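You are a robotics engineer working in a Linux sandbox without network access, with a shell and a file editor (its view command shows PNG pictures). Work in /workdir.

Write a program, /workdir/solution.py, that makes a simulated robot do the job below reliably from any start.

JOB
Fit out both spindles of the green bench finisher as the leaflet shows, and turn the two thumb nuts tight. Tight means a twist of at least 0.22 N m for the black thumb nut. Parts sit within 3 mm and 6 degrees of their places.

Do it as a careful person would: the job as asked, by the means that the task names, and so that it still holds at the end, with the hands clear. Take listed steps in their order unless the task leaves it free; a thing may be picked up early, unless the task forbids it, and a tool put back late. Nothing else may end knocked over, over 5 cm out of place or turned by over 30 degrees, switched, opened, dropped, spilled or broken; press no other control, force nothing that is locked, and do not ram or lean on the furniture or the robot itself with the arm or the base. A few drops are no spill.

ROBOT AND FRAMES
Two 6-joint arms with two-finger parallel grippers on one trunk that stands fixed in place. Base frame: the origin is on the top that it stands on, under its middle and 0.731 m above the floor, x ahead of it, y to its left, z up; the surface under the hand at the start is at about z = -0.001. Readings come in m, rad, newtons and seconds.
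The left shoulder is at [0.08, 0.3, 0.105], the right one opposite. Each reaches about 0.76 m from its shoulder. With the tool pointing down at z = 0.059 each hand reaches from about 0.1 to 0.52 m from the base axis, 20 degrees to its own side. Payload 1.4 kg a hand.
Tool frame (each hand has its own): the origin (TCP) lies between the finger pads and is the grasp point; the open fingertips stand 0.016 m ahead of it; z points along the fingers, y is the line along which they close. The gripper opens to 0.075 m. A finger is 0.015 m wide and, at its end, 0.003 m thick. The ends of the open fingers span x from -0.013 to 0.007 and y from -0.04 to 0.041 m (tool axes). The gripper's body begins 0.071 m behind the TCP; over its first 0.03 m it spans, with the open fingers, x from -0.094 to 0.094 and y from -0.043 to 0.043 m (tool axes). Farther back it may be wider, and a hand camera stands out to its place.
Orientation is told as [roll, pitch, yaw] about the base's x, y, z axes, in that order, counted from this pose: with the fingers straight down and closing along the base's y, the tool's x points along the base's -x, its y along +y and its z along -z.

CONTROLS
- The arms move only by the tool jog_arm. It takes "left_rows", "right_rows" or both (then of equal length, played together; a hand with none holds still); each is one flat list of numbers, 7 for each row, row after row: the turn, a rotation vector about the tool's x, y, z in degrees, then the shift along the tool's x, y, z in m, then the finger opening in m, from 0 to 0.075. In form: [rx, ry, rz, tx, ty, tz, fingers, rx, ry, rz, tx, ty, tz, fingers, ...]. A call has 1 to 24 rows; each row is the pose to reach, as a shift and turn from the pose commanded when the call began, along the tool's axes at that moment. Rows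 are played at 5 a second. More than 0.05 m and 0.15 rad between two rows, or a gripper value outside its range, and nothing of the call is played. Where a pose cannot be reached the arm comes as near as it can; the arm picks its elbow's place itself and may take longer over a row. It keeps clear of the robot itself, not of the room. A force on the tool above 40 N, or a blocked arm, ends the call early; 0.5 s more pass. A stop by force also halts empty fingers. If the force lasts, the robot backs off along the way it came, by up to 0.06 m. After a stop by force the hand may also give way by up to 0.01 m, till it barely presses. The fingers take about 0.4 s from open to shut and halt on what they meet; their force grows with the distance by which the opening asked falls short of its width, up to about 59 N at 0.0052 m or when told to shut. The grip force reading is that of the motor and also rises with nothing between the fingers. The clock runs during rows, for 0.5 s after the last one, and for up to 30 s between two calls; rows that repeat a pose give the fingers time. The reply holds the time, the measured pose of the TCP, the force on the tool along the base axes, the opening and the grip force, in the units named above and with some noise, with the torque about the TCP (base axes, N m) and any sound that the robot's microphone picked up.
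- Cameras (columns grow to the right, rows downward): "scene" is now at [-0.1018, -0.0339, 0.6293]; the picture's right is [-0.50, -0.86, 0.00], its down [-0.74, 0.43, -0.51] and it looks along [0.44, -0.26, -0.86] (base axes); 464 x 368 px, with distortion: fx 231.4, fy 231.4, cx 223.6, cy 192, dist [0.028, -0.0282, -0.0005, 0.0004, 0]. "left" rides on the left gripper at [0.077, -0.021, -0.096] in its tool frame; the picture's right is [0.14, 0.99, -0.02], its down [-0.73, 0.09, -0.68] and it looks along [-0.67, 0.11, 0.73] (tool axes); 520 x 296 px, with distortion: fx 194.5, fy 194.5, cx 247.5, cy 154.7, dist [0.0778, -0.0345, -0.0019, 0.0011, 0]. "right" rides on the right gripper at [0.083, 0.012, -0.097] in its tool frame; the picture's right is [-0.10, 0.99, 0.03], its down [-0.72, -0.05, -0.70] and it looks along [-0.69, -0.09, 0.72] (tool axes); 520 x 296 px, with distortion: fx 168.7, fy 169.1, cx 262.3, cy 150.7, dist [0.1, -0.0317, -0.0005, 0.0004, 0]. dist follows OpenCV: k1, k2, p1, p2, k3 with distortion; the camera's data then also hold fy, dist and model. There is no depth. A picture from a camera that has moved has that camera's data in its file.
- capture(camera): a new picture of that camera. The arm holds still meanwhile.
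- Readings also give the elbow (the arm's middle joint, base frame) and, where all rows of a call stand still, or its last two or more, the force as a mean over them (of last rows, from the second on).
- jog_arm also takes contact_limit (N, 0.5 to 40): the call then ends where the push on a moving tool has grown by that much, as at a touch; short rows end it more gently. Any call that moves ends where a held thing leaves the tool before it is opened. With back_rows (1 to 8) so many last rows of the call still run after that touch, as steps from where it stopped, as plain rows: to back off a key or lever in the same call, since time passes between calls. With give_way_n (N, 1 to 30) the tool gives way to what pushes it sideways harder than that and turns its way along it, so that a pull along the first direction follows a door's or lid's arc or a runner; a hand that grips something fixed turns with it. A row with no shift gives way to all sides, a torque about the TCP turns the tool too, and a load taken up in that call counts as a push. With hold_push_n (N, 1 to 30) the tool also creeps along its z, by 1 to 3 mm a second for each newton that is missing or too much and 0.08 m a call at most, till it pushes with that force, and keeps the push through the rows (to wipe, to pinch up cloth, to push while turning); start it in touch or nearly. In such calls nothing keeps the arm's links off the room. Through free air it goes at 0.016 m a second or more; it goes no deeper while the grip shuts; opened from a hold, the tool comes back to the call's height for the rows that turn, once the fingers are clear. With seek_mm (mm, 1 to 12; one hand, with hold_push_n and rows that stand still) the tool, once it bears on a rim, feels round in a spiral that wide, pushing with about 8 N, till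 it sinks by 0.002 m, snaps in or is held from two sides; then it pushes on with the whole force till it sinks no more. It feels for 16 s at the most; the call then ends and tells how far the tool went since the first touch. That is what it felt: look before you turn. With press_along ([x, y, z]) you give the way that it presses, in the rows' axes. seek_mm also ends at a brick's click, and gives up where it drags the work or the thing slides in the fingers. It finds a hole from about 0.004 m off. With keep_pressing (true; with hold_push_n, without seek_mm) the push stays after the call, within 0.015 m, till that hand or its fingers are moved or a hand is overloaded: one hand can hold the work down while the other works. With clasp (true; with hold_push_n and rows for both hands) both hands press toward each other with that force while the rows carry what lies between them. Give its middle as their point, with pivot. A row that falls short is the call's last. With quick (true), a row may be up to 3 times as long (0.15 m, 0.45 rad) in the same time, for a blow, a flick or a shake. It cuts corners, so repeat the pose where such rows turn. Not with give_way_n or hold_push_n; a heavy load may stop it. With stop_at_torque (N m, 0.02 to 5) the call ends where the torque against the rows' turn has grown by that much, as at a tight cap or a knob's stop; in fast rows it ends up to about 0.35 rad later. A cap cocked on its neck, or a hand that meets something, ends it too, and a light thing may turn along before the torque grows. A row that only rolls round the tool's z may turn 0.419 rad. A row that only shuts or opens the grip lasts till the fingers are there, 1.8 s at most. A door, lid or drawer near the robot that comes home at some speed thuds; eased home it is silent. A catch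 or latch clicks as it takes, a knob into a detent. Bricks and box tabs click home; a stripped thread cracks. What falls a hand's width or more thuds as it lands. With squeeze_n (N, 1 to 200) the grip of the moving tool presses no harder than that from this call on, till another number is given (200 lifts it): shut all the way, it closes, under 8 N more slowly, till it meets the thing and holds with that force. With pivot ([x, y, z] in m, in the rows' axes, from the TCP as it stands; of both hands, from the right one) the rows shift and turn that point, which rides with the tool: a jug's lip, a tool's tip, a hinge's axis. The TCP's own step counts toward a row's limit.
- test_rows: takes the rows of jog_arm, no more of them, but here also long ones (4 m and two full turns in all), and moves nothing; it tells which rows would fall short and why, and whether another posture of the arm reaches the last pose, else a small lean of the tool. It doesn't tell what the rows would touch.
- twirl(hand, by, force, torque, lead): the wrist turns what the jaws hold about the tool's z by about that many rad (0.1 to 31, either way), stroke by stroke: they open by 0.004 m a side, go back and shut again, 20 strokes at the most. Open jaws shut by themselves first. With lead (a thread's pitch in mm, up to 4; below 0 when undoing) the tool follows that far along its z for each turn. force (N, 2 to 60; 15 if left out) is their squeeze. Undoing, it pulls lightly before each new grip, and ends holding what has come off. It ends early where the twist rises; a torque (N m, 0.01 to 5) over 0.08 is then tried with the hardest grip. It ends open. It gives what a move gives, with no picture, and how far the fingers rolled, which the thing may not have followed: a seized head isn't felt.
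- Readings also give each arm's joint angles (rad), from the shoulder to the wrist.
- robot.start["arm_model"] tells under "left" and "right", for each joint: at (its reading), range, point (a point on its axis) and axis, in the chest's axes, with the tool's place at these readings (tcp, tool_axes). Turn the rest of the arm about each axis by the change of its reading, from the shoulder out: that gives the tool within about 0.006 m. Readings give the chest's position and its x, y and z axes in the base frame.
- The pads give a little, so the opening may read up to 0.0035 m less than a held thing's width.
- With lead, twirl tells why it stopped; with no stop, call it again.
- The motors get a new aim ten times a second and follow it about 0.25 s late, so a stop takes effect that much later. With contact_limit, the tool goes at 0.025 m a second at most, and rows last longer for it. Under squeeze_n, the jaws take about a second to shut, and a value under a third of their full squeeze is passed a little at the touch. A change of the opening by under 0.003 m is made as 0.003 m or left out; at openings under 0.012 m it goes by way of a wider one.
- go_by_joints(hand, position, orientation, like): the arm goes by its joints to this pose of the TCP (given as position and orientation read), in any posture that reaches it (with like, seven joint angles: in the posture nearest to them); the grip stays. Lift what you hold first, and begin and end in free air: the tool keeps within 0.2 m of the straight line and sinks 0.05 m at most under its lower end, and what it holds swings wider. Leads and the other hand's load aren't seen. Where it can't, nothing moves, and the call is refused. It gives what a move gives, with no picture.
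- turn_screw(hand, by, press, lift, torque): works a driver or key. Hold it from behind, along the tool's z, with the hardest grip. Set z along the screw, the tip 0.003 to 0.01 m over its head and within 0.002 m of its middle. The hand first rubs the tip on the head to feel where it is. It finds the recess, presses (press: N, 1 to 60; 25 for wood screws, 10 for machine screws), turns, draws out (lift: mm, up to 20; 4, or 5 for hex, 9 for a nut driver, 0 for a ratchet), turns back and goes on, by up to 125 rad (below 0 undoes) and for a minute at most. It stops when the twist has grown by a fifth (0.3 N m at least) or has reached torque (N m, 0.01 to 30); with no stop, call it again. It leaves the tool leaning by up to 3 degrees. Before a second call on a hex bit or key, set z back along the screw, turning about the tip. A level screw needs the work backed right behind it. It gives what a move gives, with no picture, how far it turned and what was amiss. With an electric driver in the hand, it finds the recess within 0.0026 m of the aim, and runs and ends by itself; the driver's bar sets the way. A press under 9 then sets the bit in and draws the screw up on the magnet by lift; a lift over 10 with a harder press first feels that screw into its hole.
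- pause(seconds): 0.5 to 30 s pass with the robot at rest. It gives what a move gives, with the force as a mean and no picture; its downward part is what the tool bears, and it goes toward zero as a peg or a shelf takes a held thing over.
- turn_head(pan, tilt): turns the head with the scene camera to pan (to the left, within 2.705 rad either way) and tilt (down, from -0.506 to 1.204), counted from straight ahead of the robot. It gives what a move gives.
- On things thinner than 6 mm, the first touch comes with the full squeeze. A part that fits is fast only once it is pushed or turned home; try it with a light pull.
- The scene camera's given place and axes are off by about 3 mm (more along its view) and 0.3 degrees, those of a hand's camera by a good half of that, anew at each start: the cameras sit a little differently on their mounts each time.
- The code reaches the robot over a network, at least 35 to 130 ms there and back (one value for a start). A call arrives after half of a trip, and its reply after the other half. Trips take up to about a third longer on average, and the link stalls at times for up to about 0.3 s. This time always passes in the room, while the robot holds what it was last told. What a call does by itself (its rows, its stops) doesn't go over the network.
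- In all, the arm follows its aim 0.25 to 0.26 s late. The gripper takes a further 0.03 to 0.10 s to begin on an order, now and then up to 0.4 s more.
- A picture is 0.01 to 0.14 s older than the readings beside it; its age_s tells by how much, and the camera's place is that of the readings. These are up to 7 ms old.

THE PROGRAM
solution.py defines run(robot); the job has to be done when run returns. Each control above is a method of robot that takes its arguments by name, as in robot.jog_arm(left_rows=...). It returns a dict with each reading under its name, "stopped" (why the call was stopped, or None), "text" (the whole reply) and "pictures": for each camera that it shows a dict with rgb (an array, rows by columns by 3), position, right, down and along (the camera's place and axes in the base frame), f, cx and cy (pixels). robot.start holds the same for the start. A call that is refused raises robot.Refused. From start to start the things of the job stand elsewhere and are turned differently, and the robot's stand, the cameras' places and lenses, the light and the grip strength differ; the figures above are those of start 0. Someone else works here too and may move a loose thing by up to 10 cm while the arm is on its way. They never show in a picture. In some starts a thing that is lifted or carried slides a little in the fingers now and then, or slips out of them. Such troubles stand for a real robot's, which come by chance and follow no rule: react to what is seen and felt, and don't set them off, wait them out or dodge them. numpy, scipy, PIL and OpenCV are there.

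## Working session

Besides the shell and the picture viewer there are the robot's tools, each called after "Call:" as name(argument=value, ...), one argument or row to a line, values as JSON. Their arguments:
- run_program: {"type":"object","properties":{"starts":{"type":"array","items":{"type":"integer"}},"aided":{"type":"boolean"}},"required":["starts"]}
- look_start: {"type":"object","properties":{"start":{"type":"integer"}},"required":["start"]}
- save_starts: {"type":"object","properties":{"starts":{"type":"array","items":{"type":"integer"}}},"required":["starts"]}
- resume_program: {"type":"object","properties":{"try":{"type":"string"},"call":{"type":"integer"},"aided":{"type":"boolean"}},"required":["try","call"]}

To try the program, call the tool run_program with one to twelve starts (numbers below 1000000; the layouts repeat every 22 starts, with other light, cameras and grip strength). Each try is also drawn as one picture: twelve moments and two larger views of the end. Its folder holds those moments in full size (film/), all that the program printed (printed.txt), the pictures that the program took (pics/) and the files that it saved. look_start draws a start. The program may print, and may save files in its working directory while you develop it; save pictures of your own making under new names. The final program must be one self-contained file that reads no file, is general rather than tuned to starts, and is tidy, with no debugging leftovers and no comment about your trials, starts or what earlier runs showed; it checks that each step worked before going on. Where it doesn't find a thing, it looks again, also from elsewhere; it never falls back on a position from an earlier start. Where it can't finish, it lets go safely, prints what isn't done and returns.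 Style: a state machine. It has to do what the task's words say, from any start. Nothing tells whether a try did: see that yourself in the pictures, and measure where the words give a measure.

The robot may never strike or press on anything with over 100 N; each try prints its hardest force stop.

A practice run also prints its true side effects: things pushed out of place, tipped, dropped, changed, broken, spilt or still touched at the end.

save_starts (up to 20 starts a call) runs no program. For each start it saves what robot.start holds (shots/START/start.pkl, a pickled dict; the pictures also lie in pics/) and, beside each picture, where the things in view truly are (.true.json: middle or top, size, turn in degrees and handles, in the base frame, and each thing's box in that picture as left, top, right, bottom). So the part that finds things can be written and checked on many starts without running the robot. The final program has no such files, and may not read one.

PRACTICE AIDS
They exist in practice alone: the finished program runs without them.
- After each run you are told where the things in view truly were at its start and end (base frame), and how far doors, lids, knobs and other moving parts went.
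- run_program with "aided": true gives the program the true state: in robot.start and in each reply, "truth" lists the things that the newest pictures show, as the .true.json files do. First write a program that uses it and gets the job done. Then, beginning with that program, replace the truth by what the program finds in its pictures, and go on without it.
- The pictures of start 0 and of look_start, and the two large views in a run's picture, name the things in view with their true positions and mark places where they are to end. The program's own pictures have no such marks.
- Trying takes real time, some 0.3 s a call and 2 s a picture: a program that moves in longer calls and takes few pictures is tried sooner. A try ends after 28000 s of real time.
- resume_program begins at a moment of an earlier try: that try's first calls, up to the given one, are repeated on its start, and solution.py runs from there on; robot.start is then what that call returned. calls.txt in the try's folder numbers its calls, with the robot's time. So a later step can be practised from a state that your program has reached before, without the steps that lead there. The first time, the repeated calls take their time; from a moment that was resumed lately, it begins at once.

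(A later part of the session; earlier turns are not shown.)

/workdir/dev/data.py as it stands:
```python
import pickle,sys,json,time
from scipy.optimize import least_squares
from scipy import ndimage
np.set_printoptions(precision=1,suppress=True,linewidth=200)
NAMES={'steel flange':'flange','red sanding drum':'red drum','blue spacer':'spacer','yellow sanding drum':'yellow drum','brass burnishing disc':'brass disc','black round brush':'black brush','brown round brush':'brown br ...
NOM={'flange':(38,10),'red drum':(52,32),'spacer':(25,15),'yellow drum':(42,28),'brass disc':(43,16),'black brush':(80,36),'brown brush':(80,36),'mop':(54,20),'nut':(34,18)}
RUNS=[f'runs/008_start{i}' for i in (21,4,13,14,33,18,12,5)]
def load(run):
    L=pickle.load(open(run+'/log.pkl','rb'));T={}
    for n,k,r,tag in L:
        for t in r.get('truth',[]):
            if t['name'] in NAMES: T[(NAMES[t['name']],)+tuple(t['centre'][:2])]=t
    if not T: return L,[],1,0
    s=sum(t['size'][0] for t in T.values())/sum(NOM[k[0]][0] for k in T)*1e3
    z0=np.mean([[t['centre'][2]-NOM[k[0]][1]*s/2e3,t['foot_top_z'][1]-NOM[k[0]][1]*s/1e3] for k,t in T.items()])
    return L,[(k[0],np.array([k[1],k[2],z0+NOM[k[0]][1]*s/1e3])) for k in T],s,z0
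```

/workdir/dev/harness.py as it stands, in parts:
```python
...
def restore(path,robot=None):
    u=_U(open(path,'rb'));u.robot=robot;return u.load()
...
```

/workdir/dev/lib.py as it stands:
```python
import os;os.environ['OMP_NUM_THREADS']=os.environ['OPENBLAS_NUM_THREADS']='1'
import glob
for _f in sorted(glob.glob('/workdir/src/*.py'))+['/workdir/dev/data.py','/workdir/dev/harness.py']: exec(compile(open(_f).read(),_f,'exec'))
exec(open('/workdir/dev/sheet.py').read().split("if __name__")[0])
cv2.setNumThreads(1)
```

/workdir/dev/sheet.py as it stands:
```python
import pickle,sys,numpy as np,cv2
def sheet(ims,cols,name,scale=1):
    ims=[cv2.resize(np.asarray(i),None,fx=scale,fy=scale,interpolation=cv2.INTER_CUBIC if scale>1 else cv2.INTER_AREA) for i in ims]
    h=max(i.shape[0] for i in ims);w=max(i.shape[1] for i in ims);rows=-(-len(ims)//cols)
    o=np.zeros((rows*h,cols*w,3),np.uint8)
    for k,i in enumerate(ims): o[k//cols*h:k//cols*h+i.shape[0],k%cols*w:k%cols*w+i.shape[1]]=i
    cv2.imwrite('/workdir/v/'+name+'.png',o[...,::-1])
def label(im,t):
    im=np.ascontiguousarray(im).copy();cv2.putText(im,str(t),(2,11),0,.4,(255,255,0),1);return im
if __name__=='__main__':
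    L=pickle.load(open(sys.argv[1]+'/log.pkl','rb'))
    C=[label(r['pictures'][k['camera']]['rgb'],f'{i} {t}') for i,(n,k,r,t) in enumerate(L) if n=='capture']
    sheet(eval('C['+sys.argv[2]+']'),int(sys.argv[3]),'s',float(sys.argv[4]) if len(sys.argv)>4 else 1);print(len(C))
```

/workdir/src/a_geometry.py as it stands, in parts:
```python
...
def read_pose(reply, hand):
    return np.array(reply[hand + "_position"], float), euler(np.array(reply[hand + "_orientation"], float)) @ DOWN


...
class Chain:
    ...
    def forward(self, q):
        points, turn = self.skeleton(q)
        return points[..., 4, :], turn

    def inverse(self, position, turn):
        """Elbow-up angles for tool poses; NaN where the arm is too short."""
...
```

```bash
cd /workdir; cat > dev/t9.py <<'E'
exec(open('dev/lib.py').read())
job=restore('runs/014_start13/job339.pkl');a=job.arm;c=a.chain;aim=a.aim;q=a.q
L=pickle.load(open('runs/015_start13/log.pkl','rb'));np.set_printoptions(precision=0);S=[]
for i,(n,k,r,t) in enumerate(L[:226]):
    if n!='jog_arm': continue
    p,R=c.forward(aim);w=np.array(k['right_rows'][-7:]);new=c.inverse(p+R@w[3:6],R@Rotation.from_rotvec(np.radians(w[:3])).as_matrix());q1=c.inverse(*read_pose(r,'right'))
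    if 21<=i<52: print(i,r['_fn'][-3][:6],' | '.join(f'{a_*1e3:4.0f}{b*1e3:6.1f}' for a_,b in zip(new-q,q1-q)))
    if 'nudge' in r['_fn']: S.append([new-q,q1-q,new-aim])
    aim,q=new,q1
S=np.array(S)*1e3
for j in range(6):
  for sg in(-1,1):
    m=(S[:,2,j]*sg>.3);x,y=S[m,0,j]*sg,S[m,1,j]*sg;o=np.argsort(x)[::max(1,m.sum()//14)];print(j+1,sg,' '.join(f'{u:.0f}:{v:.0f}' for u,v in zip(x[o],y[o])))
E
python dev/t9.py
```

```text
21 thread   -9   1.6 |  -22 -23.6 |   92  52.4 |  -76 -42.1 |  -21  -3.1 |  -32  -3.8
22 settle  -15  -3.8 |   34   3.3 |   61  32.2 |  -46 -16.4 |  -18  -3.6 |  -28  -4.2
23 settle  -12  -2.2 |   44   9.7 |  -19 -23.1 |  -29  -1.3 |  -15  -0.5 |  -24  -3.0
24 settle   -9  -0.2 |   41   1.5 |   29   0.4 |  -28   0.3 |  -14  -0.8 |  -21  -1.3
25 settle   -9  -0.1 |   45   3.8 |   42   9.1 |  -28  -1.6 |  -14  -0.6 |  -19   1.8
26 settle   -9   1.4 |   41   0.6 |   39  11.2 |  -27  -3.0 |  -13   1.3 |  -21   1.0
27 centre  -10  -0.4 |   40   3.4 |   28  -0.7 |   22  15.8 |   18   0.9 |  -22  -0.1
28 centre  -10  -1.4 |   37   5.1 |   29  -0.9 |  -25   0.1 |   21   0.6 |  -22  -2.4
29 centre   -9  -0.4 |   32   1.4 |   30  -1.1 |  -29   1.5 |   22   0.5 |  -20  -2.9
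30 centre   -8  -0.0 |   31  -2.3 |   31   2.9 |  -35  -4.8 |   22   2.6 |  -17   1.2
31 centre   -8  -0.3 |   33   0.3 |   28  -0.3 |  -34   0.2 |   19  -0.1 |  -18  -0.3
32 centre   -8   0.0 |   33   0.0 |   28   0.0 |  -37   0.0 |   19   0.0 |  -18   0.0
33 centre   -8   0.4 |   33   0.5 |   28  -1.1 |  -40  -5.7 |   19   0.1 |  -18   0.0
34 thread   -8   1.6 |  -44 -45.3 |   99  64.8 |  -89 -57.7 |   19   1.4 |  -18   1.5
35 thread   10  10.9 |   25  16.3 |  -59 -92.5 |   36  42.2 |   18   0.6 |   19  30.7
36 settle  -10  -5.4 |   40   1.6 |   49  15.9 |   30  20.5 |   17  -1.1 |  -37  -7.5
37 settle   -5   0.5 |   60  21.5 |   33   1.6 |   10   5.0 |   18  -0.8 |  -46 -13.4
38 settle   -5  -2.2 |   43   5.3 |   32   1.3 |  -29  -2.5 |   19   0.6 |  -33  -5.6
39 centre   -3   2.5 |   37   4.9 |   31  -0.5 |  -32   0.9 |   21   1.3 |  -27  -2.1
40 centre   -6  -0.7 |   32  -1.5 |   31   2.0 |  -38  -2.2 |   22   0.6 |  -25   0.2
41 centre   -5   0.4 |   34   1.0 |   29  -2.2 |  -40  -8.2 |   24   0.1 |  -25   0.7
42 centre   -5  -0.8 |   33  -0.7 |   31   0.4 |  -32  -1.4 |   26   0.6 |  -26   0.1
43 centre   -5  -0.4 |   33   1.5 |   31  -1.2 |   22  17.3 |   25   4.4 |  -26  -2.9
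44 centre   -4   1.1 |   32  -0.5 |   32   0.6 |  -27  -1.1 |   21   0.4 |  -23  -1.1
45 centre   -5   0.5 |   32  -0.1 |   31  -0.5 |  -34   0.1 |   20   2.3 |  -22   2.4
46 centre   -6   0.3 |   33  -0.2 |   32   0.1 |  -42  -6.0 |  -17  -2.2 |  -24  -2.0
47 centre   -6   0.7 |   33   0.7 |   32  -0.9 |  -41  -1.6 |  -17  -0.4 |  -22  -0.2
48 centre   -7   0.0 |   32   0.0 |   33   0.0 |  -42   0.0 |  -17   0.0 |  -22   0.0
49 centre   -7  -1.5 |   32   0.2 |   33   0.7 |  -45 -14.0 |  -17   0.3 |  -22   0.8
50 centre   -5   0.0 |   32  -1.8 |   32   1.8 |   26  11.0 |  -19  -3.9 |  -23   2.4
51 thread   -8  -0.3 |  -42 -40.6 |  102  62.8 |  -93 -61.0 |  -23  -2.8 |  -25  -1.3
1 -1 7:3 7:4 7:4 7:5 7:4 7:5 9:2 10:3 10:5 11:0 12:3 13:4 15:1 15:4 16:3 16:1 17:4 18:7 19:6 22:7
1 1 7:3 7:4 8:7
2 -1 
2 1 34:3 40:2 41:4 41:3 41:3 42:4 42:12 43:7 44:5 45:10 46:5 50:7 55:21 58:23 59:20 61:5 67:26 79:30
3 -1 19:23 22:16
3 1 20:-0 29:0 30:-4 34:0 34:0 37:2 38:8 38:1 38:6 39:11 43:10 46:11 50:9 52:11
4 -1 22:-0 25:-0 26:1 27:-0 29:-0 30:3 32:4 33:-1 34:1 35:0 36:5 37:1 39:11 41:2 46:16
4 1 21:10 22:10 22:17 22:16 22:13 23:16 23:10 24:14 26:11 30:20 30:20 31:24 32:30 32:26 32:20 32:27 32:19 33:24 34:23 34:23 34:24 34:17 35:26 35:22 36:24
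5 -1 17:0 17:2 19:4
5 1 17:3 18:1 18:-1 19:0 20:1 21:1 21:1 21:2 22:2 22:-1 22:4 22:1 22:0 24:0 24:3 26:1
6 -1 28:1 30:5 32:6 32:4 33:2 37:8 37:12 39:9 40:8 40:14 41:16 41:11 42:16 46:13 48:19
6 1 
```

```bash
cd /workdir && ls . src dev runs && cat mk.sh && wc -l src/* && cat src/a_geometry.py
```

```text
.:
__pycache__
dev
mk.sh
pics
runs
shots
solution.py
src
start0
v

dev:
a.py
b.py
bench12.pkl
bench13.pkl
bench14.pkl
bench18.pkl
bench21.pkl
bench33.pkl
bencht4.pkl
bencht5.pkl
c.py
cal.pkl
cal.py
cam.py
data.py
e1.py
e2.py
e3.py
fin.pkl
fit.py
fit2.py
harness.py
kin.py
lib.py
obs.pkl
pnp.py
rec.py
ring0.py
sheet.py
simple.py
t.py
t1.py
t2.py
t3.py
t4.py
t5.py
t6.py
t7.py
t8.py
t9.py
tr.py
x1.py
x2.py
x3.py

runs:
003_start11
004_start11
005_start11
006_start11
007_start0
007_start21
007_start4
008_start10
008_start12
008_start13
008_start14
008_start18
008_start21
008_start33
008_start4
008_start5
009_start13
010_start13
011_start13
012_start13
013_start13
014_start13
015_start13

src:
a_geometry.py
b_parts.py
c_bench.py
d_arm.py
e_job.py
#!/bin/sh
cd /workdir; if [ -n "$1" ]; then cat src/*.py dev/harness.py dev/$1.py > solution.py; else cat src/*.py > solution.py; fi; python -m py_compile solution.py
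  289 src/a_geometry.py
  152 src/b_parts.py
  342 src/c_bench.py
  191 src/d_arm.py
  350 src/e_job.py
 1324 total
"""Fits out both spindles of the bench finisher as its leaflet shows and turns the thumb nuts tight."""
from collections import namedtuple

import cv2
import numpy as np
from scipy import ndimage
from scipy.spatial.transform import Rotation

# ---------------------------------------------------------------- geometry

DOWN = np.diag([-1.0, 1.0, -1.0])
UP = np.array([0.0, 0.0, 1.0])
norm = np.linalg.norm


def rot(axis, angle):
    """Rotation matrices about a base axis (0, 1, 2), for one angle or many."""
    c, s = np.cos(angle), np.sin(angle)
    i, j = (axis + 1) % 3, (axis + 2) % 3
    m = np.zeros(np.shape(angle) + (3, 3))
    m[..., axis, axis] = 1.0
    m[..., i, i], m[..., j, j], m[..., i, j], m[..., j, i] = c, c, -s, s
    return m


def euler(angles):
    return rot(2, angles[..., 2]) @ rot(1, angles[..., 1]) @ rot(0, angles[..., 0])


def rotvec(m):
    return Rotation.from_matrix(m).as_rotvec()


def apply(m, v):
    return np.einsum("...ij,...j->...i", m, v)


def unit(v):
    return v / np.maximum(norm(v, axis=-1, keepdims=True), 1e-12)


def wrap(angle):
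    return (angle + np.pi) % (2 * np.pi) - np.pi


def spokes(count):
    """Level unit vectors, evenly spread round the compass."""
    return rot(2, np.arange(count) * 2 * np.pi / count)[..., 0]


def lattice(*axes):
    return np.stack(np.meshgrid(*axes, indexing="ij"), axis=-1).squeeze()


def attitude(heading, lean):
    """Tool axes with level jaws; the fingers lean by `lean` toward `heading`."""
    return rot(2, heading) @ rot(1, -np.asarray(lean)) @ DOWN


def read_pose(reply, hand):
    return np.array(reply[hand + "_position"], float), euler(np.array(reply[hand + "_orientation"], float)) @ DOWN


class Box(namedtuple("Box", "middle axes half")):
    def distance(self, points):
        beyond = np.abs((points - self.middle) @ self.axes) - self.half
        return norm(np.maximum(beyond, 0), axis=-1) + np.minimum(beyond.max(axis=-1), 0)

    def cloud(self):
        return self.middle + (lattice(*[np.linspace(-1, 1, 12)] * 3).reshape(-1, 3) * self.half) @ self.axes.T


class Post(namedtuple("Post", "top radius")):
    def distance(self, points):
        aside = np.hypot(points[..., 0] - self.top[0], points[..., 1] - self.top[1]) - self.radius
        above = points[..., 2] - self.top[2]
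        return np.hypot(np.maximum(aside, 0), np.maximum(above, 0)) + np.minimum(np.maximum(aside, above), 0)


# ---------------------------------------------------------------- the arm's shape and kinematics

def finger_cloud():
    """Points on the skin of one finger, in tool axes, with its pad at y = 0."""
    depth = [-0.065, -0.05, -0.037, -0.02, 0.0, 0.015]
    back = [-0.095, -0.095, -0.06, -0.042, -0.021, -0.005]
    thick = [0.034, 0.034, 0.024, 0.016, 0.007, 0.003]
    points = []
    for z in np.linspace(-0.065, 0.015, 11):
        far = np.interp(z, depth, back)
        for x in np.linspace(far, 0.008, int((0.008 - far) / 0.012) + 2):
            points += [(x, 0.0, z), (x, np.interp(z, depth, thick), z)]
    return np.array(points)


FINGER = finger_cloud()
PALM = lattice(np.linspace(-0.095, 0.01, 9), np.linspace(-0.045, 0.045, 8), [-0.06, -0.078, -0.095]).reshape(-1, 3)


def gripper_clouds(opening):
    finger = FINGER + [0, opening / 2, 0]
    return [finger, finger * [1, -1, 1], PALM]


class Chain:
    """Kinematics of one arm as its motors read it. Its angles: azimuth, three pitches, wrist yaw and roll."""

    def __init__(self, start, hand):
        moving = [0, 1, 3, 4, 5, 6]
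        model = start["arm_model"][hand]
        chest = np.array(start["chest position"])
        point = np.array(model["point"])[moving] + chest
        axis = np.array(model["axis"])[moving]
        tcp = np.array(model["tcp"]) + chest
        tool = Rotation.from_matrix(np.array(model["tool_axes"]).T).as_matrix()
        plane = rot(2, np.arctan2(-axis[1, 0], axis[1, 1]))
        wrist = point[5] + axis[5] * ((point[4] - point[5]) @ axis[5])
        self.base = np.array([point[0, 0], point[0, 1], point[1, 2]])
        self.offset = (point[1] - self.base) @ plane[:, 0]
        self.links = norm(np.diff([point[1], point[2], point[3], wrist], axis=0), axis=1)
        self.hand = tool.T @ (tcp - wrist)
        q = self.inverse(tcp, tool)
        pitched = plane @ rot(1, q[1] + q[2] + q[3])
        sign = np.sign(np.sum(axis * [UP, plane[:, 1], plane[:, 1], plane[:, 1], pitched[:, 0], tool[:, 2]], axis=1))
        ends = q + sign * (np.array(model["range"])[moving].T - np.array(model["at"])[moving])
        self.low, self.high = ends.min(axis=0), ends.max(axis=0)

    def skeleton(self, q):
        """Shoulder, elbow, wrist pitch, wrist yaw and TCP points, and the tool's axes."""
        turn = rot(2, q[..., 0])
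        points = [self.base + turn[..., 0] * self.offset]
        for k in range(3):
            turn = turn @ rot(1, q[..., k + 1])
            points.append(points[-1] + turn[..., 2] * self.links[k])
        turn = turn @ rot(0, q[..., 4]) @ rot(2, q[..., 5])
        points.append(points[-1] + turn @ self.hand)
        return np.stack(points, axis=-2), turn

    def forward(self, q):
        points, turn = self.skeleton(q)
        return points[..., 4, :], turn

    def inverse(self, position, turn):
        """Elbow-up angles for tool poses; NaN where the arm is too short."""
        wrist = position - turn @ self.hand - self.base
        azimuth = np.arctan2(wrist[..., 1], wrist[..., 0])
        local = rot(2, -azimuth) @ turn
        pitch = np.arctan2(local[..., 0, 2], local[..., 2, 2]) % (2 * np.pi)
        yaw = -np.arcsin(np.clip(local[..., 1, 2], -1, 1))
        roll = np.arctan2(local[..., 1, 0], local[..., 1, 1])
        upper, fore, neck = self.links
        out = np.hypot(wrist[..., 0], wrist[..., 1]) - self.offset - neck * np.sin(pitch)
        high = wrist[..., 2] - neck * np.cos(pitch)
        cosine = (out ** 2 + high ** 2 - upper ** 2 - fore ** 2) / (2 * upper * fore)
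        elbow = np.arccos(np.where(np.abs(cosine) <= 1, cosine, np.nan))
        shoulder = np.arctan2(out, high) - np.arctan2(fore * np.sin(elbow), upper + fore * np.cos(elbow))
        return np.stack([azimuth, shoulder, elbow, pitch - shoulder - elbow, yaw, roll], axis=-1)

    def slack(self, q):
        """The least distance of the joints from their stops; negative where out of reach."""
        return np.nan_to_num(np.minimum(q - self.low, self.high - q).min(axis=-1), nan=-9.0)


class Rig:
    """An arm with the fitted errors of its readings: where its tool and its camera truly are."""

    # Expected sizes of: joint offsets, sag under weight, backlash, gain, and the poses of base, tool and camera.
    SPREAD = np.array([[0.02, 0.02, 0.04, 0.05, 0.04, 0.04], [1e-6, 0.04, 0.06, 0.08, 0.06, 1e-6],
                       [0.003] + [0.001] * 5, [0.006] * 6, [0.01, 0.004, 0.006, 0.006, 0.02, 0.006],
                       [0.002] * 3 + [0.004] * 3, [0.0008] * 3 + [0.003] * 3])

    def __init__(self, start, hand):
        self.chain = Chain(start, hand)
        view = View(hand, start["pictures"][hand])
        position, turn = read_pose(start, hand)
        self.eye, self.eye_axes = turn.T @ (view.position - position), turn.T @ view.axes
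        self.errors = np.zeros_like(self.SPREAD)

    def pose(self, q, sense=0.0, errors=None):
        """The true pose of the TCP for read angles; `sense` is the way each joint last moved."""
        offset, sag, backlash, gain, base, tool, _ = np.moveaxis(self.errors if errors is None else errors, -2, 0)
        points, _ = self.chain.skeleton(q)
        lever = ((2 * points[..., 3:4, :] + points[..., 4:, :]) / 3 - points) @ rot(2, q[..., 0])
        lever = lever[..., [0, 0, 1, 2, 3, 3], [0, 0, 0, 0, 1, 1]]
        middle = (self.chain.low + self.chain.high) / 2
        position, turn = self.chain.forward(q + offset + sag * lever + backlash * sense + gain * (q - middle))
        tilt = euler(base[..., 3:])
        position = apply(tilt, position + apply(turn, tool[..., :3]) - self.chain.base)
        return position + self.chain.base + base[..., :3], tilt @ turn @ euler(tool[..., 3:])

    def angles(self, position, turn):
        """The read angles at which the TCP truly has this pose."""
        aim, aim_turn = position, turn
        for _ in range(4):
            got, got_turn = self.pose(self.chain.inverse(aim, aim_turn))
            aim, aim_turn = aim + position - got, turn @ np.swapaxes(got_turn, -1, -2) @ aim_turn
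        return self.chain.inverse(aim, aim_turn)

    def state(self, view, sense):
        turn = view.axes @ self.eye_axes.T
        return np.array([self.chain.inverse(view.position - turn @ self.eye, turn), sense])

    def camera(self, state, errors):
        position, turn = self.pose(state[..., 0, :], state[..., 1, :], errors)
        mount = errors[..., -1, :]
        return position + apply(turn, self.eye + mount[..., :3]), turn @ euler(mount[..., 3:]) @ self.eye_axes


class Mast:
    """The scene camera with the fitted error of its mount."""

    SPREAD = np.array([0.003, 0.003, 0.006, 0.005, 0.005, 0.005])

    def __init__(self):
        self.errors = np.zeros(6)

    @staticmethod
    def state(view, _):
        return np.vstack([view.axes, view.position])

    @staticmethod
    def camera(state, errors):
        axes = state[..., :3, :]
        return state[..., 3, :] + apply(axes, errors[..., :3]), axes @ euler(errors[..., 3:])


# ---------------------------------------------------------------- pictures

class View:
    """One picture with its camera's lens and place."""

    def __init__(self, camera, picture):
        self.camera = camera
        self.rgb = np.asarray(picture["rgb"])
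        self.focal = np.array([picture["f"], picture.get("fy", picture["f"])])
        self.centre = np.array([picture["cx"], picture["cy"]]) - 0.5
        self.dist = np.array(picture.get("dist", np.zeros(5)), float)
        self.axes = Rotation.from_matrix(np.column_stack([picture[k] for k in ("right", "down", "along")])).as_matrix()
        self.position = np.array(picture["position"], float)
        self.state = self.table_tone = None
        self.free = np.ones(self.rgb.shape[:2], np.uint8)
        corner = norm(np.maximum(self.centre, self.rgb.shape[1::-1] - self.centre) / self.focal)
        radii = np.linspace(0, 4, 400)
        bent = self._bend(np.column_stack([radii, 0 * radii]))[:, 0]
        self.widest = radii[np.argmax((bent > 1.3 * corner) | (np.gradient(bent, radii) < 0.3) | (radii > 3.9))]

    def _bend(self, xy):
        k1, k2, p1, p2, k3 = self.dist
        x, y = xy[..., 0], xy[..., 1]
        r2 = x * x + y * y
        gain = 1 + r2 * (k1 + r2 * (k2 + r2 * k3))
        return np.stack([x * gain + 2 * p1 * x * y + p2 * (r2 + 2 * x * x),
                         y * gain + p1 * (r2 + 2 * y * y) + 2 * p2 * x * y], axis=-1)

    def project(self, points):
        """Pixels of points in the base frame; far outside the picture for points out of sight."""
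        local = (points - self.position) @ self.axes
        xy = local[..., :2] / np.maximum(local[..., 2:], 1e-4)
        hidden = np.sum(xy * xy, axis=-1, keepdims=True) > self.widest ** 2
        return np.where(hidden, -1e4, self._bend(np.where(hidden, 0, xy)) * self.focal + self.centre)

    def slide(self, point, level):
        """The point at another level on the same line of sight."""
        return self.position + (point - self.position) * (level - self.position[2]) / (point[2] - self.position[2])

    def grain(self, point):
        """The length that a pixel spans at a point."""
        return max((point - self.position) @ self.axes[:, 2], 0.02) / self.focal[0]

    def cover(self, cloud):
        """Marks what a convex body hides."""
        pixels = self.project(cloud).reshape(-1, 2)
        pixels = pixels[pixels[:, 0] > -5e3].astype(np.int32)
        if len(pixels) > 2:
            cv2.fillConvexPoly(self.free, cv2.convexHull(pixels), 0)

    def _read(self, image, points, **how):
        pixels = self.project(points).astype(np.float32)
        rows = pixels.reshape(-1, pixels.shape[-2] if pixels.ndim > 1 else 1, 2)
        return cv2.remap(image, rows, None, **how).reshape(pixels.shape[:-1] + image.shape[2:])

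    def shows(self, points):
        return self._read(self.free, points, interpolation=cv2.INTER_NEAREST) > 0

    def sample(self, points):
        """The picture's colours at points in the base frame."""
        return self._read(self.rgb, points, interpolation=cv2.INTER_CUBIC,
                          borderMode=cv2.BORDER_REPLICATE).astype(np.float32)
```

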